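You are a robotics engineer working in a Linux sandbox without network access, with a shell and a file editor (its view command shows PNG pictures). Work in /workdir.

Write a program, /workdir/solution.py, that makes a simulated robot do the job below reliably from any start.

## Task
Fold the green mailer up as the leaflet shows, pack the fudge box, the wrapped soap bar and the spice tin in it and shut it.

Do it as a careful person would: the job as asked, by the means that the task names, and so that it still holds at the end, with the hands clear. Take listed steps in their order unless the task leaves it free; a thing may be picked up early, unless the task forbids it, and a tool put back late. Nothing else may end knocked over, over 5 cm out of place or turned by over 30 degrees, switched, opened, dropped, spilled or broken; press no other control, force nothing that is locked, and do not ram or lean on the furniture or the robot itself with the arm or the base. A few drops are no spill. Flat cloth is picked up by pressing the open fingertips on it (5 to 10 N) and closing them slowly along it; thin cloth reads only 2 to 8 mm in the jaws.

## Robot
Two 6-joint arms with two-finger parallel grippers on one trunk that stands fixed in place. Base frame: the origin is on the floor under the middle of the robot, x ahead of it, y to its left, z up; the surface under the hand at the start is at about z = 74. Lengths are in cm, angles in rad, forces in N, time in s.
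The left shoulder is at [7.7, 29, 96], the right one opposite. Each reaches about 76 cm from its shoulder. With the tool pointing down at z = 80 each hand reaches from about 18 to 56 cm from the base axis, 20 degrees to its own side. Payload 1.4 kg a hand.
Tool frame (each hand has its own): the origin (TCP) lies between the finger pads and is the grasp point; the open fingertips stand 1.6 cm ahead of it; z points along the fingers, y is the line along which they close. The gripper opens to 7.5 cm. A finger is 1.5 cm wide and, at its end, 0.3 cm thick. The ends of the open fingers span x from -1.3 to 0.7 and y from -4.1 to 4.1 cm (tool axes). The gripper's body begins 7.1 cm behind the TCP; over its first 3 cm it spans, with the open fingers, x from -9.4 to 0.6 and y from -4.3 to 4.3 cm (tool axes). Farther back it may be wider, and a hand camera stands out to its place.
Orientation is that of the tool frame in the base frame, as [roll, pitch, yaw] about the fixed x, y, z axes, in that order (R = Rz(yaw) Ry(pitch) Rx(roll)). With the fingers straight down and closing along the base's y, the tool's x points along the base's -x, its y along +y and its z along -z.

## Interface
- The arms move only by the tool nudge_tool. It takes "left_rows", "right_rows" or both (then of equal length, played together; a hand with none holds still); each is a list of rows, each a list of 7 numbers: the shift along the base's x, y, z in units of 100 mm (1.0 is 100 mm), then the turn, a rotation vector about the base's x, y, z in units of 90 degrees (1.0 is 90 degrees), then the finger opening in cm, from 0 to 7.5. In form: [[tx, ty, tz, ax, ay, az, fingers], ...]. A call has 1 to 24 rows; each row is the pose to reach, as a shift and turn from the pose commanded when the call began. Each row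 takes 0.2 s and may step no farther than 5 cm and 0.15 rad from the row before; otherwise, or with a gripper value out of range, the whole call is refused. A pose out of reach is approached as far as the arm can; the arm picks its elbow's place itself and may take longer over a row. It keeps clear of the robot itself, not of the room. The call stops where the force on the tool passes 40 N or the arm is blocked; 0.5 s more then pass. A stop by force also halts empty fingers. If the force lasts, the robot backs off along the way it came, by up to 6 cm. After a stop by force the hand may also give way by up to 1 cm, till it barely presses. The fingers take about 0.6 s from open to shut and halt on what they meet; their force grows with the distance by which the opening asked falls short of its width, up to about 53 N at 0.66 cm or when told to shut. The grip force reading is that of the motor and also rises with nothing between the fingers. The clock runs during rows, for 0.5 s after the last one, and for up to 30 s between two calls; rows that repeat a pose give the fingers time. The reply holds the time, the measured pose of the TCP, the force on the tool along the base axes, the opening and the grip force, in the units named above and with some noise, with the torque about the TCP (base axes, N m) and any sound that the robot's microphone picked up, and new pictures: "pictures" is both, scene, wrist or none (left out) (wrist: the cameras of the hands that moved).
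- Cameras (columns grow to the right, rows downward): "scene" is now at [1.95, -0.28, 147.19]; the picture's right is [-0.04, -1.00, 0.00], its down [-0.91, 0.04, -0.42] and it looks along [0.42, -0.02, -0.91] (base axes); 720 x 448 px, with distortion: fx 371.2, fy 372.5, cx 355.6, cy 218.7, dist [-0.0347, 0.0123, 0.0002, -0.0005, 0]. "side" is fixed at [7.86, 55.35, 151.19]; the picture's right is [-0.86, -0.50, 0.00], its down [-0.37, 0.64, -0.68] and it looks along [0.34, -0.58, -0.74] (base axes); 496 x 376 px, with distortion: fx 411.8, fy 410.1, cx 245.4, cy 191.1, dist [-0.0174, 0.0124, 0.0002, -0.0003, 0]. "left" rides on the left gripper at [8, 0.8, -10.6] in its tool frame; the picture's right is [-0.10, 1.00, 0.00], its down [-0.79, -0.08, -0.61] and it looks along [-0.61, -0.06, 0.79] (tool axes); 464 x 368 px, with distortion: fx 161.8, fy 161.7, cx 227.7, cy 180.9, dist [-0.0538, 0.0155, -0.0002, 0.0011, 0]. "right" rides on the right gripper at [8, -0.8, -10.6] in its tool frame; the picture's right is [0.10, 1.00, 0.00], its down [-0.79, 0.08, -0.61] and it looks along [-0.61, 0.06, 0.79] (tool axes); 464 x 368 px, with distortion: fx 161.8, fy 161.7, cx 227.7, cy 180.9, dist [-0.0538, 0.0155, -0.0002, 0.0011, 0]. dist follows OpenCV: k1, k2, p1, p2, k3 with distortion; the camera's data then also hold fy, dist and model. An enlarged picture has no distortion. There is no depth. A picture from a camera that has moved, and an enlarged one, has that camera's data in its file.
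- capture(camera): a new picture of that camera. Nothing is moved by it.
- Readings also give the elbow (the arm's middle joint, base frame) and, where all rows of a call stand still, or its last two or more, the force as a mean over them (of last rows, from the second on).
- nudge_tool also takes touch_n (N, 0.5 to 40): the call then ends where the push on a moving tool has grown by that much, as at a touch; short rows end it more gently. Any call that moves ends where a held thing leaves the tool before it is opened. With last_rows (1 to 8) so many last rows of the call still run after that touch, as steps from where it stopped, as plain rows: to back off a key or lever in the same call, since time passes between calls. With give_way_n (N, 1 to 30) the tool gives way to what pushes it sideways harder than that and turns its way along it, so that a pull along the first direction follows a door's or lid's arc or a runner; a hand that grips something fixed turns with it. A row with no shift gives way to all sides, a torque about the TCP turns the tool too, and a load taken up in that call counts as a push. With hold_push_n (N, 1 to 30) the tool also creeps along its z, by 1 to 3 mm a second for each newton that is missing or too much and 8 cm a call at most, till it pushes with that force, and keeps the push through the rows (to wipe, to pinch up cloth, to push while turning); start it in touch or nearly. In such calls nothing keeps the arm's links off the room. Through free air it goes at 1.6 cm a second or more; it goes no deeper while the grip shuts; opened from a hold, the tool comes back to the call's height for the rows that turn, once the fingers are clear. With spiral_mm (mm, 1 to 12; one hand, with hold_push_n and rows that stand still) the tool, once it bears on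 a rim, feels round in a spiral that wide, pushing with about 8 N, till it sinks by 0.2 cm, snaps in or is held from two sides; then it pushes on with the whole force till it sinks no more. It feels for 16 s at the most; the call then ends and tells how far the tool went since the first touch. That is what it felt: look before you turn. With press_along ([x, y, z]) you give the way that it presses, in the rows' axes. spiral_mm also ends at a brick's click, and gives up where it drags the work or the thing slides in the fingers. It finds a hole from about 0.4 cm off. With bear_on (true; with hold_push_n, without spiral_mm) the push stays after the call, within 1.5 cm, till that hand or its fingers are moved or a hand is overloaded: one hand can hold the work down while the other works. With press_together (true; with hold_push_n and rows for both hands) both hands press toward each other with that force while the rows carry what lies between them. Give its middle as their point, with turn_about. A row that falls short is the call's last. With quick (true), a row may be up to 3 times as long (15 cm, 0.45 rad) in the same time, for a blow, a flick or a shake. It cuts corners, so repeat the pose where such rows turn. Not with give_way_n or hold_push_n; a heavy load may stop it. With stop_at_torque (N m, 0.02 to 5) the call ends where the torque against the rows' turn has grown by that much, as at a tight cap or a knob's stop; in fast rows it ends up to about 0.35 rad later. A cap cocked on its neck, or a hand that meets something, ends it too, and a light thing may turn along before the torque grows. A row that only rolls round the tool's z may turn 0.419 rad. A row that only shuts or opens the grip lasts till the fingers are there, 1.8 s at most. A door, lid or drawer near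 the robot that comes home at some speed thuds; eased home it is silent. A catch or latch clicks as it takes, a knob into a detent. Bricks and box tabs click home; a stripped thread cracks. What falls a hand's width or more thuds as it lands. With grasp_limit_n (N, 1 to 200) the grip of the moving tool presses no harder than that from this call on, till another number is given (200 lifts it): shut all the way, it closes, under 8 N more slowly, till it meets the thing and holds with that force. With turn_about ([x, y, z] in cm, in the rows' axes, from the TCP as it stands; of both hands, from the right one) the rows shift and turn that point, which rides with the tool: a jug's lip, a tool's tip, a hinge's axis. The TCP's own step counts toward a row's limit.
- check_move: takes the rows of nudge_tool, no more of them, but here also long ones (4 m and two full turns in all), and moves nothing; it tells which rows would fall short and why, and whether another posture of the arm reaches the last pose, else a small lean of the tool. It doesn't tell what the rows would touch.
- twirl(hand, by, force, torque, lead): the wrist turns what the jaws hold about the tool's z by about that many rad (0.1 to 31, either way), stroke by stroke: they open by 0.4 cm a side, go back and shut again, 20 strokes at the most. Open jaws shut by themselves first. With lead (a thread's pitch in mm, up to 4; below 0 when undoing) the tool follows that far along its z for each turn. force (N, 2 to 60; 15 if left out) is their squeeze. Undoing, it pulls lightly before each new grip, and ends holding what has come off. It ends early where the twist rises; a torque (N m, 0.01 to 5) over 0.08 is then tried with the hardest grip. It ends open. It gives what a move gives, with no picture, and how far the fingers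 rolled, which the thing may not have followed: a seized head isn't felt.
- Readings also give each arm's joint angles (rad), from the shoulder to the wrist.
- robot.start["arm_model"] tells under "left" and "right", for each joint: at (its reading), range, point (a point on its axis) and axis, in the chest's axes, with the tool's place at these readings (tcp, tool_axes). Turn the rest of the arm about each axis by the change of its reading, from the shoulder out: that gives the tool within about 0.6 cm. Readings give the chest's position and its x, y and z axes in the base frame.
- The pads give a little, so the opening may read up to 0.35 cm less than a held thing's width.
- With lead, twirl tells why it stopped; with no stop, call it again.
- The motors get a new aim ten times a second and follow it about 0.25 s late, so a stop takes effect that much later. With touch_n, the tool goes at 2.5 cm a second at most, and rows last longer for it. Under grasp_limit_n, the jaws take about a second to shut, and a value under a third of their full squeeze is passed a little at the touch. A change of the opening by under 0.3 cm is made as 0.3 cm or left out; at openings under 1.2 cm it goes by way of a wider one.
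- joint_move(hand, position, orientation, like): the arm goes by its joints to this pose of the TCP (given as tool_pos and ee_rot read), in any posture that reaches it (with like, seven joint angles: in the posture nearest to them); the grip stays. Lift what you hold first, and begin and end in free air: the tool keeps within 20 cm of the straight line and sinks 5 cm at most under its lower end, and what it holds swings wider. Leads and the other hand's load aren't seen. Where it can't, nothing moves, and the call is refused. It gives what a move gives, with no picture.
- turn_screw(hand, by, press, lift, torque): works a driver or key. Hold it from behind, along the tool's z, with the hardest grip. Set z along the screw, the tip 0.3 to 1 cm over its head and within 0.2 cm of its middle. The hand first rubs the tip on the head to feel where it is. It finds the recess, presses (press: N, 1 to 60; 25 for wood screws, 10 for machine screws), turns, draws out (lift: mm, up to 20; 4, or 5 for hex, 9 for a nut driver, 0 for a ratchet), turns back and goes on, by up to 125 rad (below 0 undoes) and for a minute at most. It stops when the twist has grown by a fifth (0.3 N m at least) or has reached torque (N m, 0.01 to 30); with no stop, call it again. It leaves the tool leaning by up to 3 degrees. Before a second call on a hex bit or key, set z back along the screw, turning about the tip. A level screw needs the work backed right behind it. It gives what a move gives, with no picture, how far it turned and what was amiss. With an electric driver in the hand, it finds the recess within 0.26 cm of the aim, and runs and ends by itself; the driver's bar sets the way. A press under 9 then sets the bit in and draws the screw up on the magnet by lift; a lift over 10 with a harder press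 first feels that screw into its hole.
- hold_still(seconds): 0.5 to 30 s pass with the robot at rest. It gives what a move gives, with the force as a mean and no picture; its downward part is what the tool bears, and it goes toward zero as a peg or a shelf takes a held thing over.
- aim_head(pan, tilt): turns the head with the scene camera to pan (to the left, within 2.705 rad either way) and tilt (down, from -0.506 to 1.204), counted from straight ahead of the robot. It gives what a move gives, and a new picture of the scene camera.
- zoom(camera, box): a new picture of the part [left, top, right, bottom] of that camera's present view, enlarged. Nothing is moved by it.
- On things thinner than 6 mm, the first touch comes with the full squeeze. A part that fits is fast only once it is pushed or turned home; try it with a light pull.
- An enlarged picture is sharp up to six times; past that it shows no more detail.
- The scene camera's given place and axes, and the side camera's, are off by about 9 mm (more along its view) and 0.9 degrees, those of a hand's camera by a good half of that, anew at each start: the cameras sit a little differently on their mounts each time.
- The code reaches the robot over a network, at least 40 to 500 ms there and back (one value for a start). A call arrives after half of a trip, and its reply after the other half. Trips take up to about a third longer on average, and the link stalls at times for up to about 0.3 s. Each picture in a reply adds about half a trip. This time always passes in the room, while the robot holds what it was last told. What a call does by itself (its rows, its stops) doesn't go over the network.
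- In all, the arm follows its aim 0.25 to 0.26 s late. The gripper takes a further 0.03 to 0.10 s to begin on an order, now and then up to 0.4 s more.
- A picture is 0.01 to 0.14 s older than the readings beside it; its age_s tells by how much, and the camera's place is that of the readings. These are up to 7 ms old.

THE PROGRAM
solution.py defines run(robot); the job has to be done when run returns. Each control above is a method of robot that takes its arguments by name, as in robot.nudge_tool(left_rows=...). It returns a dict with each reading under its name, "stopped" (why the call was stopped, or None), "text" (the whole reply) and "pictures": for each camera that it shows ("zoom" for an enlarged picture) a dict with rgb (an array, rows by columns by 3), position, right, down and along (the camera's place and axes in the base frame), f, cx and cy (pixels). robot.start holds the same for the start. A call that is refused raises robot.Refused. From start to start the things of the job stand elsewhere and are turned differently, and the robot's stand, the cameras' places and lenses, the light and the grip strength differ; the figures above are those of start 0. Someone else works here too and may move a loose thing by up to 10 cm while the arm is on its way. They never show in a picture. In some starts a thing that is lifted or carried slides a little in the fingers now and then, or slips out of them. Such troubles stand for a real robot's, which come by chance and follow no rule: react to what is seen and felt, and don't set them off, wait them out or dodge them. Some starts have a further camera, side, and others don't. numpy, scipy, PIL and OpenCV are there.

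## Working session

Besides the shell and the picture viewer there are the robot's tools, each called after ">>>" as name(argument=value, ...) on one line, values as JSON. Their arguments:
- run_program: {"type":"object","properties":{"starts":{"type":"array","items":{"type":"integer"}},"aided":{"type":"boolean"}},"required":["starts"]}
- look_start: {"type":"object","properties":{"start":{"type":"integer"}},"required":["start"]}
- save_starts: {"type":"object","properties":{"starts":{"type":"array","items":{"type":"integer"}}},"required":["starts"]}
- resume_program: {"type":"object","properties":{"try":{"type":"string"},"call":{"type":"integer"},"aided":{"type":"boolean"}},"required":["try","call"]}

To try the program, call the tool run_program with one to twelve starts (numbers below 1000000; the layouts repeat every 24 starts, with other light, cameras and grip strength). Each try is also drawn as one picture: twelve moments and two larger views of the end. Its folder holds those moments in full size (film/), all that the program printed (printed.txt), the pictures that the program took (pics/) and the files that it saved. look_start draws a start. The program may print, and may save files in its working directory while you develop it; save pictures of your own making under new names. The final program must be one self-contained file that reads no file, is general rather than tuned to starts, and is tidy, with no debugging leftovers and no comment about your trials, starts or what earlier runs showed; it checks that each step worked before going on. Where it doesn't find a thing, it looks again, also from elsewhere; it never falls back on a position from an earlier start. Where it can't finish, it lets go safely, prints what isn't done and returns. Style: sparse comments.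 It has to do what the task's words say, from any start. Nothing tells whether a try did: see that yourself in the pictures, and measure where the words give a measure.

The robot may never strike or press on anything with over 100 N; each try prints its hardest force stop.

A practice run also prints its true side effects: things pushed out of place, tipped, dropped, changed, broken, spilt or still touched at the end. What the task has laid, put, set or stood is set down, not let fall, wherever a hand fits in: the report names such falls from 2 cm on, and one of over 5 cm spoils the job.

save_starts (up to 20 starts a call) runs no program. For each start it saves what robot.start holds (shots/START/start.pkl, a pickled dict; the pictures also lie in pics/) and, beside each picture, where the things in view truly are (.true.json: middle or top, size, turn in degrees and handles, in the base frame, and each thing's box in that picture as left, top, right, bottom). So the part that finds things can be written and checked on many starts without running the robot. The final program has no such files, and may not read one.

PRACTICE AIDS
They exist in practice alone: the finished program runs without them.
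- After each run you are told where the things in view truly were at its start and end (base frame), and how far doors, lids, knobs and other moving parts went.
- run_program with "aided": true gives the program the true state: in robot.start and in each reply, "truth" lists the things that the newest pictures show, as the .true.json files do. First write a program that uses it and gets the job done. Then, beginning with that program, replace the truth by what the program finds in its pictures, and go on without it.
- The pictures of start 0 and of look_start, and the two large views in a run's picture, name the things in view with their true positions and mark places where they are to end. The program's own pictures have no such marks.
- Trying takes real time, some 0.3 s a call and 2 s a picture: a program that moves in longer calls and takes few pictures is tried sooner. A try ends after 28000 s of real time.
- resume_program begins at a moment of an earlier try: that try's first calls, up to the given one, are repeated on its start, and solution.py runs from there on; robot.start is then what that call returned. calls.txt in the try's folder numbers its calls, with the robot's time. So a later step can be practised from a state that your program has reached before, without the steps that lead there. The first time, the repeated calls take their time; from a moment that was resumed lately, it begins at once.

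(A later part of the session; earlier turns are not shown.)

```bash
cd /workdir && cat src/c_vision.py src/d_eyes.py
```

```text
# ---------------------------------------------------------------- pictures

def edge_samples(step=0.7):
    """Points along the panels' outlines: the panel, the place, the direction, and the free room beyond."""
    rings = list(enumerate(OUTLINES))
    rings += [(0, vec(u, v) + vec((-0.22, 1), (0.22, 1), (0.22, -1), (-0.22, -1))) for u in (-9.17, 9.17) for v in (-2.95, 2.95)]
    found = []
    for panel, ring in rings:
        for a, b in zip(ring, np.roll(ring, -1, 0)):
            along, count = unit(b - a), max(1, round(norm(b - a) / step))
            for point in a + (b - a) * (np.arange(count)[:, None] + 0.5) / count:
                beyond = panel_at(point + vec(along[1], -along[0]) * vec(0.15, 0.5, 0.9)[:, None])
                kind = "cut" if beyond[0] in (-1, panel) else "crease"
                found.append((panel, [*point, 0], [*along, 0], "rim" if (beyond < 0).all() else kind))
    return map(np.array, zip(*found))


EDGE_PANEL, EDGE_POINT, EDGE_ALONG, EDGE_KIND = edge_samples()


def nudged(pose, change):
    return pose[0] + pose[1] @ change[:3], pose[1] @ turned(change[3:])


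class View:
    def __init__(self, picture, pose, balls=((), ())):
        self.pose, self.dist = pose, picture.get("dist")
        self.focus, self.centre = vec(picture["f"], picture.get("fy", picture["f"])), vec(picture["cx"], picture["cy"])
        self.image = cv2.GaussianBlur(picture["rgb"].astype(np.float32), (0, 0), 0.8)
        self.size = np.array(self.image.shape[1::-1])
        self.hidden = np.zeros(self.image.shape[:2], np.uint8)
        for centre, radius in zip(*balls):
            self.hide(centre, radius)

    def hide(self, centre, radius):
        toward = centre - self.pose[0]
        if toward @ self.pose[1][:, 2] > radius:
            ring = frame(toward, self.pose[1][:, 0])[:, :2] @ np.array(cos_sin(np.arange(0, 360, 30)))
            cv2.fillPoly(self.hidden, [self.pixels(centre + ring.T * radius).astype(np.int32)], 1)

    def pixels(self, points, pose=None):
        p, R = pose or self.pose
        seen = (points - p) @ R
        x, y = (seen[..., i] / np.maximum(seen[..., 2], 0.5) for i in (0, 1))
        if self.dist is not None:
            k1, k2, p1, p2 = self.dist[:4]
            r = np.minimum(x * x + y * y, 4)
            gain = 1 + k1 * r + k2 * r * r
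            x, y = x * gain + 2 * p1 * x * y + p2 * (r + 2 * x * x), y * gain + 2 * p2 * x * y + p1 * (r + 2 * y * y)
        return np.stack([x, y], -1) * self.focus + self.centre

    def sample(self, image, pixels):
        return cv2.remap(image, pixels.astype(np.float32), None, cv2.INTER_LINEAR, borderMode=cv2.BORDER_REPLICATE)

    def shows(self, pixels):
        cell = np.clip(pixels + 0.5, 0, self.size - 1).astype(int)
        return ((pixels > 3) & (pixels < self.size - 4)).all(-1) & (self.hidden[cell[..., 1], cell[..., 0]] == 0)

    def from_above(self, grid, height):
        """The logarithms of the colours at a grid of places at that height, and where they are in view."""
        pixels = self.pixels(np.dstack([grid, np.full(grid.shape[:2], TABLE + height)]))
        return np.log(self.sample(self.image, pixels) + 4), self.shows(pixels)

    def rim(self, points, along, pose, reach):
        """Where green gives way to another colour near these points of an outline."""
        at = self.pixels(points, pose)
        way = self.pixels(points + 0.05 * along, pose) - at
        way /= norm(way, axis=1, keepdims=True) + 1e-9
        out, steps = way[:, ::-1] * (-1, 1), np.arange(-reach - 2, reach + 2.1, 0.5)
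        line = at[:, None] + out[:, None] * steps[:, None]
        colour = sum(self.sample(self.image, line + way[:, None] * k) for k in (-1, 0, 1)) / 3 + 3
        excess, green = colour[..., 1] - colour[..., 0], np.log(colour[..., 1] / colour[..., 0])
        fall = excess[:, 2:-4] - excess[:, 4:-2]
        score = fall * (green[:, :-6] > 0.2) * (green[:, 6:] < 0.15) * np.exp(-(steps[3:-3] / reach) ** 2)
        i, k = np.arange(len(at)), np.clip(score.argmax(1), 1, score.shape[1] - 2)
        before, peak, after = (fall[i, k + j] for j in (-1, 0, 1))
        offset = steps[k + 3] + 0.5 * np.clip(0.5 * (before - after) / np.minimum(before - 2 * peak + after, -1e-3), -1, 1)
        found = at + out * offset[:, None]
        return (score[i, k] > 2) & self.shows(found) & ((points - pose[0]) @ pose[1][:, 2] > 3), found, out

    def resect(self, blank, pose, reaches, doubt):
        """The camera's pose as the flat blank's outline tells it, and the weight that this has."""
        points = blank.point(EDGE_POINT[EDGE_KIND == "rim"] + Z * CARD)
        along, change = EDGE_ALONG[EDGE_KIND == "rim"] @ blank.R.T, np.zeros(6)
        for reach in reaches:
            good, found, out = self.rim(points, along, nudged(pose, change), reach)

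            def misses(c):
                return np.r_[((self.pixels(points[good], nudged(pose, c)) - found[good]) * out[good]).sum(1), 0.3 * c / doubt]

            fit = least_squares(misses, change, loss="cauchy", f_scale=max(0.5, reach / 5), x_scale=doubt, max_nfev=12)
            change = fit.x
        if (np.abs(fit.fun) < 0.5).sum() < max(60, 0.7 * good.sum()):
            return None
        spread = np.linalg.inv(fit.jac.T @ fit.jac) * 0.5 ** 2 + np.diag(np.repeat([0.06, 0.002], 3) ** 2)
        return nudged(pose, change), np.linalg.cholesky(np.linalg.inv(spread)).T


CELL = 0.25
GRID = np.moveaxis(np.mgrid[10:90:CELL, -62:62:CELL], 0, -1)


def silhouette(view, mailer):
    """What the mailer covers of the table's grid, as this view sees it."""
    cover, eye = np.zeros(GRID.shape[:2], np.uint8), view.pose[0]
    for T, outline in zip(placements(mailer.state), OUTLINES):
        corners = carried(T, np.c_[outline, np.zeros(len(outline))]) - eye
        ground = (eye + corners * (TABLE + CARD - eye[2]) / corners[:, 2:])[:, :2]
        cv2.fillPoly(cover, [np.round((ground - GRID[0, 0])[:, ::-1] / CELL * 8).astype(np.int32)], 1, shift=3)
    return cover


def locate(view, mailer, turns):
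    """Shifts and turns the mailer to where its silhouette covers the green best."""
    colour, shown = view.from_above(GRID, CARD)
    green = (np.clip((colour[..., 1] - colour[..., 0] - 0.17) * 10, -1, 1) * shown).astype(np.float32)[::2, ::2]
    best = (-np.inf, mailer)
    for turn in turns:
        trial = mailer.at(42, 0, mailer.turn + turn)
        cover = silhouette(view, trial)[::2, ::2].astype(np.float32)
        kernel = (1.5 * cover - 0.5 * cv2.dilate(cover, np.ones((7, 7))))[:140, 54:194]
        match = cv2.filter2D(green, -1, kernel, anchor=(70, 64), borderType=cv2.BORDER_CONSTANT)
        i, j = np.unravel_index(match.argmax(), match.shape)
        best = max(best, (match[i, j] / cover.sum(), trial.at(*GRID[2 * i, 2 * j], trial.turn)), key=lambda b: b[0])
    return best


def table_edge(view, mailer):
    """How far ahead the bare top begins."""
    colour, shown = view.from_above(GRID, 0)
    warm = colour[..., 0] - colour[..., 2]
    bare = shown & (np.abs(GRID[..., 1]) < 42) & (cv2.dilate(silhouette(view, mailer), np.ones((9, 9))) == 0)
    wood = np.median(warm[bare & (np.abs(GRID[..., 0] - mailer.x + 2) < 6)])
    share = ((warm > 0.68 * wood) & bare).sum(1) / np.maximum(bare.sum(1), 1)
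    rise = np.convolve(share, np.repeat([1, -1], 12), "same")
    return GRID[np.argmax(rise * (GRID[:, 0, 0] > 13) * (GRID[:, 0, 0] < mailer.x)), 0, 0] + 0.5


def clutter(view, mailer):
    """Points that fill what stands about: the leaflet, known by its green drawings, and large yellowish things."""
    colour, shown = view.from_above(GRID, 0)
    red, blue = (cv2.blur(colour[..., i] - colour[..., 1], (5, 5)) for i in (0, 2))
    rest = shown & (GRID[..., 0] > mailer.x - 8) & (cv2.dilate(silhouette(view, mailer), np.ones((13, 13))) == 0)
    yellow = -blue - red - np.median((-blue - red)[rest & (np.abs(GRID[..., 1]) < 30)])
    points = [np.zeros((0, 3))]
    for mask, close, least, grow, height in ((red < -0.2, 41, 10, 3, 26), (yellow > 0.12, 13, 60, 0.5, 9)):
        mask = cv2.morphologyEx((mask & rest).astype(np.uint8), cv2.MORPH_OPEN, np.ones((5, 5)))
        count, labels = cv2.connectedComponents(cv2.morphologyEx(mask, cv2.MORPH_CLOSE, np.ones((close, close))))
        for part in (labels == i for i in range(1, count)):
            if (part & (mask > 0)).sum() * CELL ** 2 > least:
                hull = cv2.fillConvexPoly(np.zeros_like(mask), cv2.convexHull(cv2.findNonZero(part.astype(np.uint8))), 1)
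                foot = GRID[::4, ::4][ndimage.distance_transform_edt(hull == 0)[::4, ::4] * CELL <= grow]
                points += [np.c_[foot, np.full(len(foot), TABLE + z)] for z in range(height + 1)]
    return np.concatenate(points)


# ---------------------------------------------------------------- the goods

class Good:
    """The tin, or one of the two blocks (the fudge box and the soap bar), its length turned from the base's x."""

    def __init__(self, kind, centre, turn, length=7.25):
        self.kind, self.centre, self.turn = kind, np.asarray(centre, float), turn
        self.size = vec(5, 5, 2) if kind == "tin" else vec(length, 4.5, 2)

    def ring(self, level, count=32):
        """Points round the top (level 1) or the foot (level -1)."""
        if self.kind == "tin":
            flat = np.array(cos_sin(np.arange(count) * 360 / count)).T
        else:
            flat = np.array([ramp(np.arange(count) * 4 / count, range(5), c) for c in ((1, -1, -1, 1, 1), (1, 1, -1, -1, 1))]).T
        return self.centre + (np.c_[flat, np.full(count, level)] * self.size / 2) @ rot(Z, self.turn).T

    def surface(self):
        top = self.ring(1)
        return np.concatenate([self.ring(-1), self.ring(0)] + [top + (top.mean(0) - top) * s for s in (0, 0.4, 0.8)])


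def find_goods(view, kind, count, allowed, floor=0.0):
    """The places that stand out most on all sides: red for the tin, bright for the blocks."""
    colour, shown = view.from_above(GRID, floor + 1.4)
    r, g, b = np.moveaxis(colour, -1, 0)
    if kind == "tin":
        like, turns = np.clip((r - g) - 0.8 * (g - b), 0, 0.6), (0,)
    else:
        like, turns = (r + g) / 2 - 0.25 * np.log(1.03 - np.exp((r + g) / 2) / 259), range(0, 180, 10)
        plain = (shown & (r > g - 0.1) & (r < g + 0.8)).astype(np.float32)
        around = cv2.GaussianBlur(like * plain, (0, 0), 14) / (cv2.GaussianBlur(plain, (0, 0), 14) + 1e-4)
        like = np.where(plain, like, np.maximum(like, around) if floor == 0 else like)
    half, cells, scores = Good(kind, TCP, 0).size[:2] / 2, np.moveaxis(np.mgrid[-26:27, -26:27], 0, -1) * CELL, []
    for turn in turns:
        local = cells @ rot(Z, turn)[:2, :2]
        beyond = np.abs(local) - half
        out = norm(local, axis=-1) - half[0] if kind == "tin" else beyond.max(-1)
        sides = [(beyond.argmax(-1) == axis) & (way * local[..., axis] > 0) for axis in (0, 1) for way in (-1, 1)]
        bands = [(side & (out < -0.3) & (out > -1.5), side & (out > 0.4) & (out < 1.5)) for side in sides]
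        steps = np.sort([cv2.filter2D(like.astype(np.float32), -1, inner / inner.sum() - outer / outer.sum()) for inner, outer in bands], 0)
        scores.append(0.7 * steps[0] + 0.3 * steps[1])
    scores, goods = np.array(scores) * (allowed & (cv2.erode(shown.astype(np.uint8), np.ones((13, 13))) > 0)), []
    while len(goods) < count and scores.max() > (0.16 if kind == "tin" else 0.3):
        k, i, j = np.unravel_index(scores.argmax(), scores.shape)
        goods.append(sharpened(view, kind, vec(*GRID[i, j], turns[k]), floor))
        goods[-1].contrast = scores.max()
        scores[:, norm(GRID - GRID[i, j], axis=-1) < 4.2] = 0
    return goods


def sharpened(view, kind, place, floor):
    """The good near this place whose outline lies best on the picture's edges."""
    logs = np.log(view.image + 6)
    slope = [cv2.Sobel(logs, cv2.CV_32F, *order) for order in ((1, 0), (0, 1))]

    def good_at(place):
        return Good(kind, (*place[:2], TABLE + floor + 1), place[2], place[3])

    def sharpness(place):
        total = 0
        for level, weight in ((1, 1), (-1, 0.5)):
            ring = good_at(place).ring(level, 48)
            way, middle = np.roll(ring, -1, 0) - ring, (np.roll(ring, -1, 0) + ring) / 2
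            seen = (level > 0) | ((np.cross(way, Z) * (view.pose[0] - middle)).sum(1) > 0)
            at = view.pixels(middle[seen])
            way = view.pixels((middle + 0.1 * way)[seen]) - at
            across = view.sample(slope[0], at[None])[0] * way[:, 1:] - view.sample(slope[1], at[None])[0] * way[:, :1]
            total += weight * np.sqrt(norm(across, axis=1) / norm(way, axis=1)).mean()
        return total

    place = np.r_[place, 7.25]
    for step, count in ((0.2, 3), (0.08, 1), (0.04, 1)):
        moves = np.mgrid[-count:count + 1, -count:count + 1, -1:2, 0:1].reshape(4, -1).T * vec(1, 1, 20 * (kind != "tin"), 0) * step
        place = max(place + np.unique(moves, axis=0), key=sharpness)
        place = max((np.r_[place[:3], length] for length in (7, 7.5)), key=sharpness)
    return good_at(place)


# ---------------------------------------------------------------- the cameras

def camera_pose(picture):
    axes = np.stack([picture["right"], picture["down"], picture["along"]], 1)
    return np.array(picture["position"], float), Rotation.from_matrix(axes).as_matrix()


def change_between(pose, other):
    return np.r_[(other[0] - pose[0]) @ pose[1], rotvec(pose[1].T @ other[1])]


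class Eyes:
    """The cameras. The flat blank serves as a gauge for how they and the arms truly sit."""
    HEAD_DOUBT, HAND_DOUBT = np.repeat([1, 0.016], 3), np.repeat([1, 0.1], 3)

    def __init__(self, body):
        self.body, self.robot, self.fix = body, body.robot, np.zeros(6)
        self.told = {h: change_between(body.arm[h].reading, camera_pose(self.robot.start["pictures"][h])) for h in HANDS}
        self.mount = dict(self.told)

    def balls(self):
        centres, radii = map(np.concatenate, zip(*(arm.kin.spheres(arm.q, arm.width) for arm in self.body.arm.values())))
        return centres, radii * 1.15 + 0.4

    def survey(self, pan=0.0, tilt=1.12):
        picture = self.robot.aim_head(pan=pan, tilt=tilt)["pictures"]["scene"]
        self.head = camera_pose(picture)
        self.wide = View(picture, nudged(self.head, self.fix), self.balls())
        return self.wide

    def close_up(self, points, margin=3):
        pixels = self.wide.pixels(np.concatenate([points + margin * (X + Y), points - margin * (X + Y)]))
        box = np.r_[np.clip(pixels.min(0), 0, self.wide.size - 60), np.clip(pixels.max(0), 60, self.wide.size)]
        picture = self.robot.zoom(camera="scene", box=[int(v) for v in box])["pictures"]["zoom"]
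        return View(picture, nudged(camera_pose(picture), self.fix), self.balls())

    def wrist(self, h):
        picture, arm = self.robot.capture(camera=h)["pictures"][h], self.body.arm[h]
        p, R = camera_pose(picture)
        tool = R @ turned(self.told[h][3:]).T
        arm.q = arm.nominal.solve(p - tool @ self.told[h][:3], tool, arm.q)[0]
        return View(picture, nudged(arm.kin.pose(arm.q), self.mount[h]), self.balls())

    def gauge_head(self, blank):
        view = self.close_up(blank.surface(), 4)
        found = view.resect(blank, view.pose, (25, 15, 8, 4, 3, 3), self.HEAD_DOUBT * 2)
        if found is None:
            raise Stuck("the mailer doesn't look like a flat blank")
        (p, R), turn = found[0], -np.degrees(rotvec(found[0][1] @ self.head[1].T)[2])
        self.fix = change_between(self.head, (blank.origin + rot(Z, turn) @ (p - blank.origin), rot(Z, turn) @ R))
        return blank.at(blank.x, blank.y, blank.turn + turn)

    def sight(self, h, blank):
        view = self.wrist(h)
        found = view.resect(blank, view.pose, (25, 25, 15, 15, 8, 4, 3, 3), self.HAND_DOUBT)
        return [(self.body.arm[h].q, *found)] if found else []

    def gauge_arm(self, h, sights):
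        """The joints' offsets, the shift and tilt of the arm's foot, and the camera's seat that explain the sights."""
        doubt, usual = np.repeat([0.04, 2, 0.007, 0.5, 0.008], [6, 3, 2, 3, 3]), np.eye(17)[10] * -0.017

        def model(c):
            seat = change_between((TCP, np.eye(3)), nudged(nudged((TCP, np.eye(3)), self.told[h]), c[11:]))
            return self.body.arm[h].nominal.corrected(c[:6], c[6:9], c[9:11]), seat

        def misses(c):
            kin, seat = model(c)
            seen = [weight @ change_between(pose, nudged(kin.pose(q), seat)) for q, pose, weight in sights]
            return np.concatenate(seen + [(c - usual) / doubt])

        return model(least_squares(misses, usual, loss="soft_l1", f_scale=2, x_scale=doubt).x)

    def gauge_arms(self, blank, sights):
        """Fits both arms, then shifts everything so that the readings are right on the whole."""
        errors = []
        for h, arm in self.body.arm.items():
            arm.kin, self.mount[h] = self.gauge_arm(h, sights[h])
            errors += [arm.kin.pose(q)[0] - arm.nominal.pose(q)[0] for q, _, _ in sights[h]]
        shift = -np.mean(errors, 0) * (X + Y)
        for arm in self.body.arm.values():
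            arm.kin = arm.kin.corrected(0, shift, (0, 0))
        self.fix[:3] += shift @ self.head[1]
        return blank.at(blank.x + shift[0], blank.y + shift[1], blank.turn)

    def mailer(self, expected, changed):
        return follow(self.close_up(expected.surface(), 5), expected, changed)

    def goods(self, kind, count, allowed, floor=0.0):
        """Goods among the allowed places of the table's grid, each measured anew in an enlarged picture."""
        rough = find_goods(self.wide, kind, count, allowed, floor)
        near = [allowed & (norm(GRID - good.centre[:2], axis=-1) < 1.5) for good in rough]
        return [new for good, where in zip(rough, near)
                for new in find_goods(self.close_up(good.centre[None], 10), kind, 1, where, floor)]
```

```bash
cd /workdir && cat src/e_poses.py; sed -n 1,330p src/f_job.py
```

```text
# ---------------------------------------------------------------- where the fingers go
# Each is a goal for hand h at mailer m, written for the right hand in the mailer's axes.

FRONT, OUTWARD = -Y, X
LID_HINGE, LID_LENGTH = vec(0, 5.65, 6.25), 11.05


def lean(tilt, bearing=0):
    """The fingers' way for a hand that leans by tilt: at bearing 0 outward, at 90 toward the robot."""
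    (c, s), (out, front) = cos_sin(tilt), cos_sin(bearing)
    return -vec(s * out, -s * front, c)


def slant(out, front):
    return -vec(np.tan(rad(out)), -np.tan(rad(front)), 1)


def tilted(out, front):
    R = rot(Y, out) @ rot(X, front)
    return -R[:, 2], -R[:, 1]


def finger(grip, which):
    return vec(0, which * grip / 2, 1.6)


def panel_axes(flat, inner, fold):
    """The way along a panel and its inner normal, once it is folded from these."""
    c, s = cos_sin(fold)
    return flat * c + inner * s, inner * c - flat * s


def at_side_edge(m, h, fold, u, z, push, lift):
    along, normal = panel_axes(OUTWARD, Z, fold)
    aslant = rot(Z, 9)
    return m.goal(h, vec(u - 6.4, 0, z) + 6.4 * along, aslant @ slant(min(15, 85 - fold), -9), aslant @ FRONT, 7.5,
                  normal * lift - along * push, finger(7.5, -1))


def round_inner_wall(m, h, depth, grip, slope, front):
    along = panel_axes(OUTWARD, Z, slope)[0]
    return m.goal(h, vec(16.5, 0, CARD) + along * (6 - depth), panel_axes(-along, Y, front)[0], FRONT, grip)


def at_front_wall(m, h, fold, gain, gap=0):
    """The front finger's pad lifts the wall by its edge, and later its tip pushes on the face."""
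    along, normal = panel_axes(FRONT, Z, fold)
    front, grip = ramp(fold, [60, 150], [18, 8]), ramp(fold, [50, 100], [7.5, 4])
    below = min(1.6, 6.3 * np.sin(rad(m["front"])))
    tip = along * 6.3 + below * slant(0, front) if fold < 72 else along * 4.65 - normal * 0.2
    force = normal * gain * ramp(fold - m["front"], [0, 15, 60, 80], [0, 4.2, 4.5, 5.5]) - along * ramp(fold, [30, 60], [6, 0])
    return m.goal(h, vec(5, -5.65 - gap, 0.15) + tip, slant(ramp(fold, [20, 110], [14, 27]), front), OUTWARD, grip,
                  force, finger(grip, 1))


def under_lid(m, h, fold, gain, r, u, gap=0):
    along, normal = panel_axes(Y, Z, fold)
    tip = vec(u, 5.65, 0.15) + along * r - normal * (ramp(fold, [20, 70, 110], [2.6, 1.2, 0.6]) + gap)
    way = lean(ramp(fold, [20, 70, 120, 160], [58, 55, 40, 25]), ramp(fold, [20, 60, 110, 150], [5, -10, -10, 0]))
    return m.goal(h, np.maximum(tip, (-99, -99, 1.5)), way, FRONT, 0, normal * gain * 27 / r)


def on_back_wall(m, h, fold, r, press):
    return m.goal(h, vec(3, 5.65, 0.5) + panel_axes(Y, Z, fold)[0] * r, slant(15, -3), FRONT, 0, -press * Z)


def at_ear(m, h, wall, fold, gain, gap=0):
    back = wall == "back"
    give = ramp(fold, [0, 20, 60, 100, 140, 175], [0, 3, 3, 0, -6, -14]) * (gain > 0)
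    up, inner = panel_axes(Y if back else FRONT, Z, m[wall] + give)
    along, normal = panel_axes(OUTWARD, inner, fold)
    tip = (vec(9.5, 5.65 if back else -5.65, 0.15) + up * (ramp(fold, [90, 150], [2.2, 1.5]) + 0.4 * back)
           + along * ramp(fold, [0, 40, 100, 150], [3.4, 2.8, 2.8, 3.5]) - normal * (0.6 + gap))
    if back:
        tilt, bearing, roll = (ramp(fold, [20, 45, 60, 80, 100, 140, 160], row) for row in (
            [55, 50, 45, 45, 45, 45, 45], [-6, 25, 48, 65, 72, 76, 76], [8, 10, 5, 15, 35, 52, 55]))
        z = lean(tilt, bearing)
        x = rot(-z, roll) @ frame(z, rot(Z, -bearing) @ FRONT)[:, 0]
    else:
        z = slant(ramp(fold, [-30, 0, 90], [5, 10, 25]), ramp(fold, [0, 90, 170], [10, 12, 5]))
        x = rot(Z, np.clip(fold, 30, 90)) @ -OUTWARD
    return m.goal(h, tip, z, x, 0, normal * gain * ramp(fold, [60, 130, 175], [1.3, 2, 3]))


def round_ear(m, h, wall, fold, grip, press=0, u=9.7):
    back = wall == "back"
    up, inner = panel_axes(Y if back else FRONT, Z, fold)
    tilt = 40 - 0.7 * (92 - fold) if back else 18 + 0.7 * (92 - fold)
    return m.goal(h, vec(u, 5.65 if back else -5.65, 0.15) + up * 2.6 + inner * 3.7, *tilted(0, tilt), grip, -press * Z, TCP)


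def lifting_side(m, h, fold, slope, r, grip, lift=0):
    along, normal = panel_axes(OUTWARD, Z, fold)
    tip = vec(9.8, 0, 0.15) + along * 6.77 + panel_axes(OUTWARD, Z, slope)[0] * r
    return m.goal(h, tip, *tilted(90 - slope, 25), grip, normal * lift)


def rolling_side(m, h, u, z, out, grip, push=0, press=0):
    """The outer finger stands the outer wall up while the inner one rolls the inner wall over."""
    return m.goal(h, vec(u, ramp(out, [28, 55], [3.1, 1.5]), z), *tilted(out, ramp(out, [0, 28, 55], [49, 42, 30])), grip,
                  vec(-push, 0, -press), finger(grip, -1))


def astride_side(m, h, z, grip, press=0, out=0):
    return m.goal(h, vec(9.55, 3.1 - 1.15 * max(z - 2.5, 0), z), *tilted(out, 49), grip, -press * Z)


def round_wing(m, h, fold, grip, r=4.0):
    up, inner = panel_axes(Z, FRONT, lid_tilt(m))
    along = panel_axes(OUTWARD, inner, fold)[0]
    return m.goal(h, LID_HINGE + OUTWARD * 8.73 + up * 7.2 + along * r, panel_axes(-up, -along, 55)[0], along, grip, at=TCP)


def round_lid(m, h, fold, u, ahead, grip, r=6.8, force=(0, 0, 0)):
    """From the side, with the front fingertip that far ahead of the lid."""
    up, inner = panel_axes(Z, FRONT, fold)
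    return m.goal(h, LID_HINGE + OUTWARD * u + up * r + inner * ahead, panel_axes(-up, -OUTWARD, 58)[0], up, grip,
                  force, finger(grip, -1))


def lid_tilt(m):
    return m["back"] + m["lid"] - 90


def on_outside(lid, r, flap=0, s=0):
    """A point on the outside of the lid, or of its flap."""
    along, inner = panel_axes(Z, FRONT, lid + flap)
    return LID_HINGE + OUTWARD * 3 + panel_axes(Z, FRONT, lid)[0] * r + along * s - inner * 0.15


def from_top(tilt, out):
    return panel_axes(-panel_axes(Z, FRONT, tilt)[0], -OUTWARD, out)[0], OUTWARD


def at_flap(m, h, fold, grip, s=2.6, press=0, lid=0, tilt=None):
    """Round the flap, or, with a tilt of its own, with the rear finger on it."""
    return m.goal(h, on_outside(lid, LID_LENGTH, fold - lid, s), *from_top(tilt or fold, 10), grip, -press * Z,
                  finger(grip, -1) if tilt else TIP)


def over_corner(m, h, lid, flap, s, r, gap, press=0, least_tilt=0):
    """The front finger on the flap and the rear one on the lid."""
    front, inner = on_outside(lid, LID_LENGTH, flap, s), panel_axes(Z, FRONT, lid)[1]
    span = on_outside(lid, r) - front
    tilt = max(least_tilt, np.degrees(np.arctan2(span[2], span[1])))
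    grip = min(7.5, span @ inner / (panel_axes(Y, Z, tilt)[0] @ inner) + gap)
    return m.goal(h, front, *from_top(tilt, 16), grip, -press * Z, finger(grip, 1))


def on_lid(m, h, lid, r, press=0, tilt=0, grip=7.5):
    return m.goal(h, on_outside(lid, r), *from_top(tilt, 10), grip, -press * Z, finger(grip, -1))


def parked(h):
    return Goal(vec(27, -40 * SIDE[h], 98), frame(-Z, -X), 0)


def round_good(kind, foot, axes, grip):
    """The hand leans along the first of the good's axes and closes along the second."""
    tilt, off = (30, 0.6) if kind == "tin" else (24, 1.3)
    return Goal(foot + axes @ vec(off, 0, 2.1), axes @ frame(panel_axes(-Z, -X, tilt)[0], X), grip)


SIGHTS = [((12, 0, 10), lean(0), FRONT), ((22, 0, 7), lean(15), FRONT), ((14, -4, 12), tilted(45, 25)[0], FRONT),
          ((11, 3, 7), tilted(0, 49)[0], FRONT), ((12, -8, 14), slant(10, -10), FRONT), ((20, -8, 16), lean(10), FRONT - X),
          ((11, 6, 10), lean(55, -10), FRONT), ((10, 3, 13), lean(58), Z), ((13, 2, 13), lean(55), OUTWARD),
          ((13, -3, 15), slant(16, 20), OUTWARD), ((15, -2, 9), tilted(0, 20)[0], OUTWARD), ((15, -4, 7), slant(18, 4), OUTWARD)]


# ---------------------------------------------------------------- the job

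# Room that the mailer and the fingers need on the table, as half widths and spans of v.
LID_FLAT = [(14.8, -11.8, 22.5), (8.5, 20, 28.3)]
ROOM_FLAT, ROOM_CREASED = LID_FLAT + [(22.9, -5.4, 5.4), (25.3, -2, 4)], LID_FLAT + [(20, -5.4, 5.4)]
ROOM_WALLED, ROOM_BOX = [(23, -6, 6), (15.5, -8, 10)], [(15, -12, 10)]


def inner_roll(m, h):
    return m[h + " top"] + m[h + " inner"]


class Hands:
    """Moves that all steps share."""

    def __init__(self, robot):
        self.body = Body(robot)
        self.eyes = Eyes(self.body)
        self.m, self.edge, self.clutter, self.goods, self.holding = None, None, np.zeros((0, 3)), [], {}

    @property
    def latched(self):
        return [h for h in HANDS if self.m[h + " outer"] > 78]

    def things(self):
        return np.concatenate([self.clutter] + [good.surface() for good in self.goods])

    def room(self, h):
        other = self.body.arm[OTHER[h]]
        return Room(np.r_[self.things(), self.m.surface()], other.kin.spheres(other.q, other.width))

    def awkwardness(self, h, goals):
        """For each goal, how far it is out of reach and how near it brings the arm to things."""
        kin, room, costs = self.body.arm[h].kin, self.room(h), []
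        for goal in goals:
            q, miss = kin.reach(goal)
            centres, radii = kin.spheres(q, goal.grip)
            costs.append(30 * miss + (np.maximum(2.5 + radii - room.clearance(centres), 0) ** 2).sum() + abs(q[5]))
        return costs

    def go(self, goals, load=0, **options):
        ways = {h: self.room(h).route(self.body.arm[h], goal, load) for h, goal in goals.items()}
        self.body.move(ways, 3.5, **options)

    def one(self, h, goals, speed, rest=0, **options):
        self.body.move({h: goals}, speed, rest, **options)

    def both(self, pose, ways, speed, rest=0):
        """Both hands through the poses with these arguments."""
        self.body.move({h: [pose(h, *args) for args in ways] for h in HANDS}, speed, rest)

    def approach(self, goals, distance):
        self.go({h: goal.backed(distance) for h, goal in goals.items()})
        self.body.move({h: [goal] for h, goal in goals.items()}, 2.5)

    def park(self, *hands):
        away = [h for h in hands if norm(self.body.arm[h].here.p - parked(h).p) > 4]
        if away:
            self.go({h: parked(h) for h in away})
        for h in hands:
            if self.body.arm[h].adrift:
                self.body.anchor(h)

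    def hold(self, h, tip, z, x, press):
        """Holds the mailer down with shut fingers, and sees where it lies then."""
        goal = self.m.goal(h, vec(*tip, CARD), z, x, 0)
        self.approach({h: goal.backed(2)}, 8)
        self.holding[h] = goal.pushing(-press * Z)
        self.one(h, [goal, self.holding[h]], 1, 1)
        self.look({"base": 0})

    def release(self):
        for h in list(self.holding):
            goal = self.holding.pop(h)
            self.one(h, [goal.slack(), goal.backed(10)], 2)

    def let_go(self):
        """After a stop: opens the fingers a little and draws the hands back the way they point."""
        self.holding = {}
        for h, arm in self.body.arm.items():
            arm.contact = TIP
            if norm(arm.here.p - parked(h).p) > 4:
                grip = min(7.5, arm.width + 1.5)
                for goal in (arm.here.opened(grip), arm.here.opened(grip).backed(8), arm.here.opened(grip).raised(9)):
                    try:
                        self.one(h, [goal], 1.5, 2, grasp_limit_n=200)
                    except Stopped:
                        continue
                    if norm(goal.p - arm.here.p) < 3 and arm.point()[2] > TABLE + 7:
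                        break

    def look(self, expected=None, moved=False):
        expected = expected or {}
        self.m = self.eyes.mailer(self.m.folded(expected), expected)

    def sweep(self, h, pose, start, legs, speed=1.2):
        """Folds a panel leg by leg, pushing harder where the hand lags, while the other hand holds against it."""
        gain, hold = 1, self.holding[OTHER[h]]
        for leg in ([start], *legs):
            folds = [fold for fold in leg if fold >= start]
            if folds:
                goals = [pose(fold, gain) for fold in folds]
                self.body.move({h: goals, OTHER[h]: [hold.pushing(-0.6 * goal.force * (X + Y)) for goal in goals]}, speed)
                push = pose(folds[-1], 1).force - pose(folds[-1], 0).force
                if norm(push) > 1:
                    gain = np.clip(self.body.arm[h].exerted @ push / (push @ push), 0.8, 1.8)
        self.one(OTHER[h], [hold], 1)

    def crowding(self, places, needs):
        """For each place, by how much other things intrude on the room that is needed there."""
        x, y, turn = places.T[..., None]
        things = np.unique(np.round(self.things()[:, :2]), axis=0)
        (c, s), dx, dy = cos_sin(turn), things[:, 0] - x, things[:, 1] - y
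        u, v = np.abs(dx * s - dy * c), dx * c + dy * s
        gaps = [np.maximum(u - half, np.maximum(low - v, v - high)).min(1, initial=9) for half, low, high in needs]
        return np.maximum(1.5 - np.array(gaps), 0).sum(0)

    def best_place(self, needs, nearest, farthest, turns=(0,)):
        xs = np.arange(nearest + 0.5, farthest + 3.1, 0.5)
        places = np.stack(np.meshgrid(xs, np.arange(-5, 5.1), turns), -1).reshape(-1, 3)
        x, y, turn = places.T
        wanted = np.clip(self.m.x, nearest + 1, max(nearest + 1, farthest - 1))
        costs = 4 * self.crowding(places, needs) + np.maximum(x - farthest, 0) + 0.3 * np.abs(y) + 0.2 * np.abs(turn)
        return self.m.at(*places[np.argmin(costs + 0.05 * np.abs(x - wanted))])

    def bring(self, needs, nearest, farthest, turns=(0,)):
        """Slides the mailer to where it lies square, between these distances and clear of other things."""
        for slack in (0, 0.5, 1, 1.5):
            m, to = self.m, self.best_place(needs, nearest, farthest, turns)
            here, there = self.crowding(np.array([m.state[:3], to.state[:3]]), needs)
            if (nearest - 0.5 - slack / 2 < m.x < max(farthest, to.x) + 1 + slack and here < there + 0.8 + slack
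                    and abs(m.y) < max(abs(to.y), 2) + 2 + slack and abs(m.turn) < max(abs(to.turn) + 4, 8) + 3 * slack):
                return
            self.slide_box(to) if self.latched else self.slide_blank(to)
            self.m = to
            self.park(*HANDS)
            self.look(moved=True)
            if needs is ROOM_FLAT:
                self.find_goods()

    def slide_blank(self, to):
        m = self.m
        v, span = (-2.3, 7.5) if m["front"] > 45 else (np.clip(38 - m.x, -2, 9 if m["back"] < 5 else 1), 8.5)
        spots = {h: vec(0, v, CARD) + rot(Z, -(m.turn + to.turn) / 2) @ X * span * SIDE[h] for h in HANDS}

        def on(h, place, z=0, force=TCP):
            R = to.goal(h, TCP, slant(10, 10), FRONT).R
            return Goal(place.point(spots[h] + z * Z) - R @ TIP, R, 0, force)

        self.approach({h: on(h, m).backed(2) for h in HANDS}, 7)
        self.both(on, [(m,), (m, 0, -5 * Z)], 1.5, 1)
        change = to.state[:3] - m.state[:3]
        count = int(max(norm(change[:2]), abs(change[2]) / 5) / 2.5) + 2
        for share in [*(np.arange(count) + 1) / count, 1, 1]:
            place = m.at(*m.state[:3] + change * vec(min(1, 1.5 * share), min(1, 1.5 * share), share))
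            pull = {h: np.clip(arm.exerted, -6, 6) * (X + Y) for h, arm in self.body.arm.items()}
            self.body.move({h: [on(h, place, 0, pull[h] - 5 * Z)] for h in HANDS}, 1.5)
            if share == 1 and max(norm(arm.shortfall[:2]) for arm in self.body.arm.values()) < 0.7:
                break
        ends = {h: on(h, to).shifted(-arm.shortfall) for h, arm in self.body.arm.items()}
        self.body.move({h: [end.pushing(-5 * Z), end, end.backed(9)] for h, end in ends.items()}, 2)

    def slide_box(self, to):
        m = self.m
        self.go({h: astride_side(m, h, 8.5, 3.5) for h in HANDS})
        self.both(lambda h, *args: astride_side(m, h, *args), [(2.5, 3.5), (2.5, 0.6)], 1.5, 2)
        self.both(lambda h, *args: astride_side(to, h, *args), [(2.5, 0.6)], 1, 1)
        self.body.settle(*HANDS)
        self.both(lambda h, *args: astride_side(to, h, *args), [(2.5, 3.5), (2.5, 3.5), (8.5, 3.5)], 1.5)

    def find_goods(self):
        view = self.eyes.survey()
        free = (GRID[..., 0] > self.edge + 1) & (GRID[..., 0] < 66) & (np.abs(GRID[..., 1]) < 54)
        free &= cv2.dilate(silhouette(view, self.m), np.ones((5, 5))) == 0
        free &= Room(self.clutter).clearance(np.dstack([GRID, np.full(free.shape, TABLE + 5)])) > 1
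        self.goods = [good for kind, count in self.unpacked.items() for good in self.eyes.goods(kind, count, free)]


class Job(Hands):
    def __init__(self, robot):
        super().__init__(robot)
        self.unpacked, self.packed = {"block": 2, "tin": 1}, []

    def achieve(self, what, done, step, *args, expected=None, tries=4):
        """Repeats a step, and looks after each try, till it is seen to be done."""
        for _ in range(tries):
            if done(self.m):
                return
            try:
                step(*args)
                self.park(*(h for h in HANDS if h not in self.holding))
                self.release()
            except Stopped as why:
                print(f"{step.__name__} was stopped: {why}")
                self.let_go()
            self.park(*HANDS)
            self.look(expected)
        if not done(self.m):
            raise Stuck(what)

    def run(self):
        self.size_up()
        self.fold_tray()
        for kind, u in (("block", 5.4), ("block", -5.4), ("tin", 0)):
            count = len(self.packed)
            self.achieve("not all goods are packed", lambda m: len(self.packed) > count, self.pack, kind, u, tries=6)
        self.shut_lid()

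    def size_up(self):
        self.body.move({h: [parked(h)] for h in HANDS}, 3.5)
        self.park(*HANDS)
        for pan, tilt in ((0, 1.12), (0, 0.95), (0.3, 1.1), (-0.3, 1.1)):
            view = self.eyes.survey(pan, tilt)
            score, blank = locate(view, Mailer([40, 0, 0]), range(-180, 180, 6))
            if score > 0.5:
                break
        else:
            raise Stuck("the mailer wasn't found")
        blank = self.eyes.gauge_head(locate(view, blank, range(-4, 5))[1])
        place, sights = blank.at(np.clip(blank.x + 3, 36.5, 41), np.clip(blank.y, -4, 4)), {h: [] for h in HANDS}
        for sight in SIGHTS:
            self.both(lambda h: place.goal(h, *sight, 0), [()], 4, 1)
            for h in HANDS:
                sights[h] += self.eyes.sight(h, blank)
        self.m = self.eyes.gauge_arms(blank, sights)
        self.park(*HANDS)
        view = self.eyes.survey()
        self.edge = min(table_edge(view, self.m), self.m.x - 13)
        self.clutter = clutter(view, self.m)
        self.find_goods()
        self.look()

    # ------------------------------------------------------------ the tray

    def fold_tray(self):
        self.achieve("the inner walls aren't raised", lambda m: min(inner_roll(m, h) for h in HANDS) > 22,
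                     self.raise_inner_walls, expected={f"{h} {part}": 20 for h in HANDS for part in ("top", "inner")})
        self.achieve("the long creases aren't started", lambda m: min(m["front"], m["back"]) > 9,
                     self.start_creases, expected={"front": 15, "back": 14, "base": 14})
        self.achieve("the front wall isn't up", lambda m: m["front"] > 74, self.fold_front, expected={"front": 82})
        self.achieve("the back wall isn't raised", lambda m: m["back"] > 36, self.raise_back, expected={"back": 50, "base": 0})
        self.achieve("the back wall isn't up", lambda m: m["back"] > 74, self.fold_back, expected={"back": 82})
        for h in ("right", "left"):
            ears = [f"{h} {wall} ear" for wall in ("back", "front")]
            self.achieve(f"the {h} ears aren't in", lambda m: min(m[ear] for ear in ears) > 66,
                         self.fold_ears, h, expected=dict.fromkeys(ears, 82))
        for h in ("left", "right"):
            self.achieve(f"the {h} outer wall isn't up", lambda m: m[h + " outer"] > 28, self.lift_side, h, expected={h + " outer": 43})
        for h in sorted(HANDS, key=lambda h: self.m[h + " wing"] - SIDE[h]):
            parts = [f"{h} {part}" for part in ("outer", "top", "inner", "front ear", "back ear")] + ["front", "back"]
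            self.achieve(f"the {h} wing is in the way", lambda m: m[h + " wing"] < 6 or not self.latched,
                         self.push_wing_back, h, expected={h + " wing": -4})
            self.achieve(f"the {h} inner wall isn't rolled in", lambda m: m[h + " outer"] > 78 and inner_roll(m, h) > 160,
                         self.roll_side, h, expected=dict.fromkeys(parts, 89))

    def raise_inner_walls(self):
        """Squeezes the blank between its ends and leads the ends upward, so that the inner walls fold."""
        self.bring(ROOM_FLAT, max(30, self.edge + 8), 44, (-10, -5, 0, 5, 10))
        m = self.m
        start = {h: inner_roll(m, h) if inner_roll(m, h) > 9 else 0 for h in HANDS}
        u, z = dict.fromkeys(HANDS, 22.5), {h: -0.7 if start[h] else 0 for h in HANDS}

        def edge(h, fold, gap, push, lift):
            return at_side_edge(m, h, max(fold, start[h]), u[h] + gap, z[h], push, lift * (fold >= start[h]))

        def tips(axis):
            return {h: m.local(arm.point(finger(7.5, -SIDE[h])), h)[axis] for h, arm in self.body.arm.items() if not start[h]}

        self.go({h: edge(h, 0, 1.6, 0, 0).raised(4) for h in HANDS})
        self.both(edge, [(0, 1.6, 0, 0), (0, 1.6, 0, -6)], 1, 1)
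        z.update(tips(2))
        if max(z.values()) > 1:
            raise Stopped("a finger came down on something")
        self.both(edge, [(0, 1.6, 0, -1), (0, 0, 2, -1.5), (0, 0, 6, -2), (0, 0, 11, -4)], 1)
        u.update(tips(0))
        self.both(edge, [(fold, 0, push, min(1.2, fold / 10)) for fold, push in
                         ((8, 11), (18, 11), (30, 10), (42, 9), (55, 8), (70, 7), (85, 6))] + [(85, 0, 0, 0)], 1.5)
        self.both(lambda h, tip, tilt: m.goal(h, tip, lean(tilt), FRONT, 7.5, at=finger(7.5, -1)),
                  [((17.5, 0, 8), 5), ((23, 0, 8), 20)], 1.5)

    def start_creases(self):
        """Holds the blank by its inner walls and bends its front wall and then its back wall against the table."""
        m, edge = self.m, self.edge
        end = self.best_place(ROOM_CREASED, max(32.5, edge + 15), max(34, edge + 16.5))

        def held(h, x, pitch, lift, slope, front, grip=0, depth=4.2):
            return round_inner_wall(end.at(x, end.y).pitched(pitch, lift), h, depth, grip, slope, front)

        self.go({h: round_inner_wall(m, h, -2, 7.5, 50, -12) for h in HANDS})
        self.both(lambda h, *args: round_inner_wall(m, h, *args), [(4.2, 7.5, 58, -12)], 2)
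        self.both(lambda h, *args: round_inner_wall(m, h, *args), [(4.2, grip, 58, -12) for grip in (7.5, 4, 0)], 0.7, 2)
        if min(arm.width for arm in self.body.arm.values()) < 0.08:
            raise Stopped("an inner wall isn't in the fingers")
        first, nose, tail = max(31, edge + 13), max(37.5, edge + 16), max(30, edge + 8)
        self.both(held, [(ramp(pitch, [0, 58], [first, nose]), -pitch, ramp(pitch, [0, 25, 58], [0.3, -1.3, -1]), 50, -12)
                         for pitch in (0, 12, 25, 42, 58)] + [((nose + tail) / 2, -30, 1, 50, -12), (tail, 0, 0, 55, -12)], 1.5)
        self.body.fingers(dict.fromkeys(HANDS, 1.5), 2)
        self.both(held, [(tail, 0, 0, 55, 12, 1.5)], 1.5)
        self.body.fingers(dict.fromkeys(HANDS, 0), 2)
        self.both(held, [(tail - pitch / 25, pitch, ramp(pitch, [0, 25], [0, -0.8]), 65, 12) for pitch in (0, 15, 33, 52)]
                  + [(tail, 25, 1, 60, 12), (end.x + 0.8, 0, 0.3, 42, 12)], 1.5)
        self.m = end
        self.body.fingers(dict.fromkeys(HANDS, 2.5), 2)
        self.both(held, [(end.x, 0, 0, 42, 12, 3.5, 2), (end.x, 0, 0, 45, 12, 4, -4)], 2)

    def fold_front(self):
        self.bring(ROOM_CREASED, max(32.5, self.edge + 14.5), max(35, self.edge + 17))
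        self.hold("left", (4, 1.7), slant(18, 0), FRONT, 26)
        m, h = self.m, "right"

        def pressing(fold, force):
            return at_front_wall(m, h, fold, 0).pushing(m.R @ vec(0, 0.3, -1) * force)

        near = at_front_wall(m, h, m["front"], 0, 1.8).slack()
        self.go({h: near.raised(7)})
        self.one(h, [near], 2.5)
        self.sweep(h, lambda *args: at_front_wall(m, h, *args), m["front"], ((27, 38), (50, 62), (72, 85), (100, 115), (130, 142)), 1)
        self.one(h, [pressing(142, 10), pressing(148, 19), pressing(154, 25)], 1, 5)
        clear = at_front_wall(m, h, 80, 0, 1.5)
        self.one(h, [pressing(145, 8)] + [at_front_wall(m, h, fold, 0) for fold in (120, 100, 80)] + [clear, clear.raised(8)], 2)
        self.m = m.folded({"front": 82})

    def freer_hand(self):
        return min(HANDS, key=lambda h: self.awkwardness(h, [under_lid(self.m, h, 20, 0, 13, 16.5)])[0] + SIDE[h])

    def raise_back(self):
        self.bring(ROOM_CREASED, max(31.5, self.edge + 4.5), max(33.5, self.edge + 6.5))
        h = self.freer_hand()
        self.hold(OTHER[h], (5.5, -2.5), slant(5, 3), OUTWARD, 22)
        m, start = self.m, self.m["back"]
```

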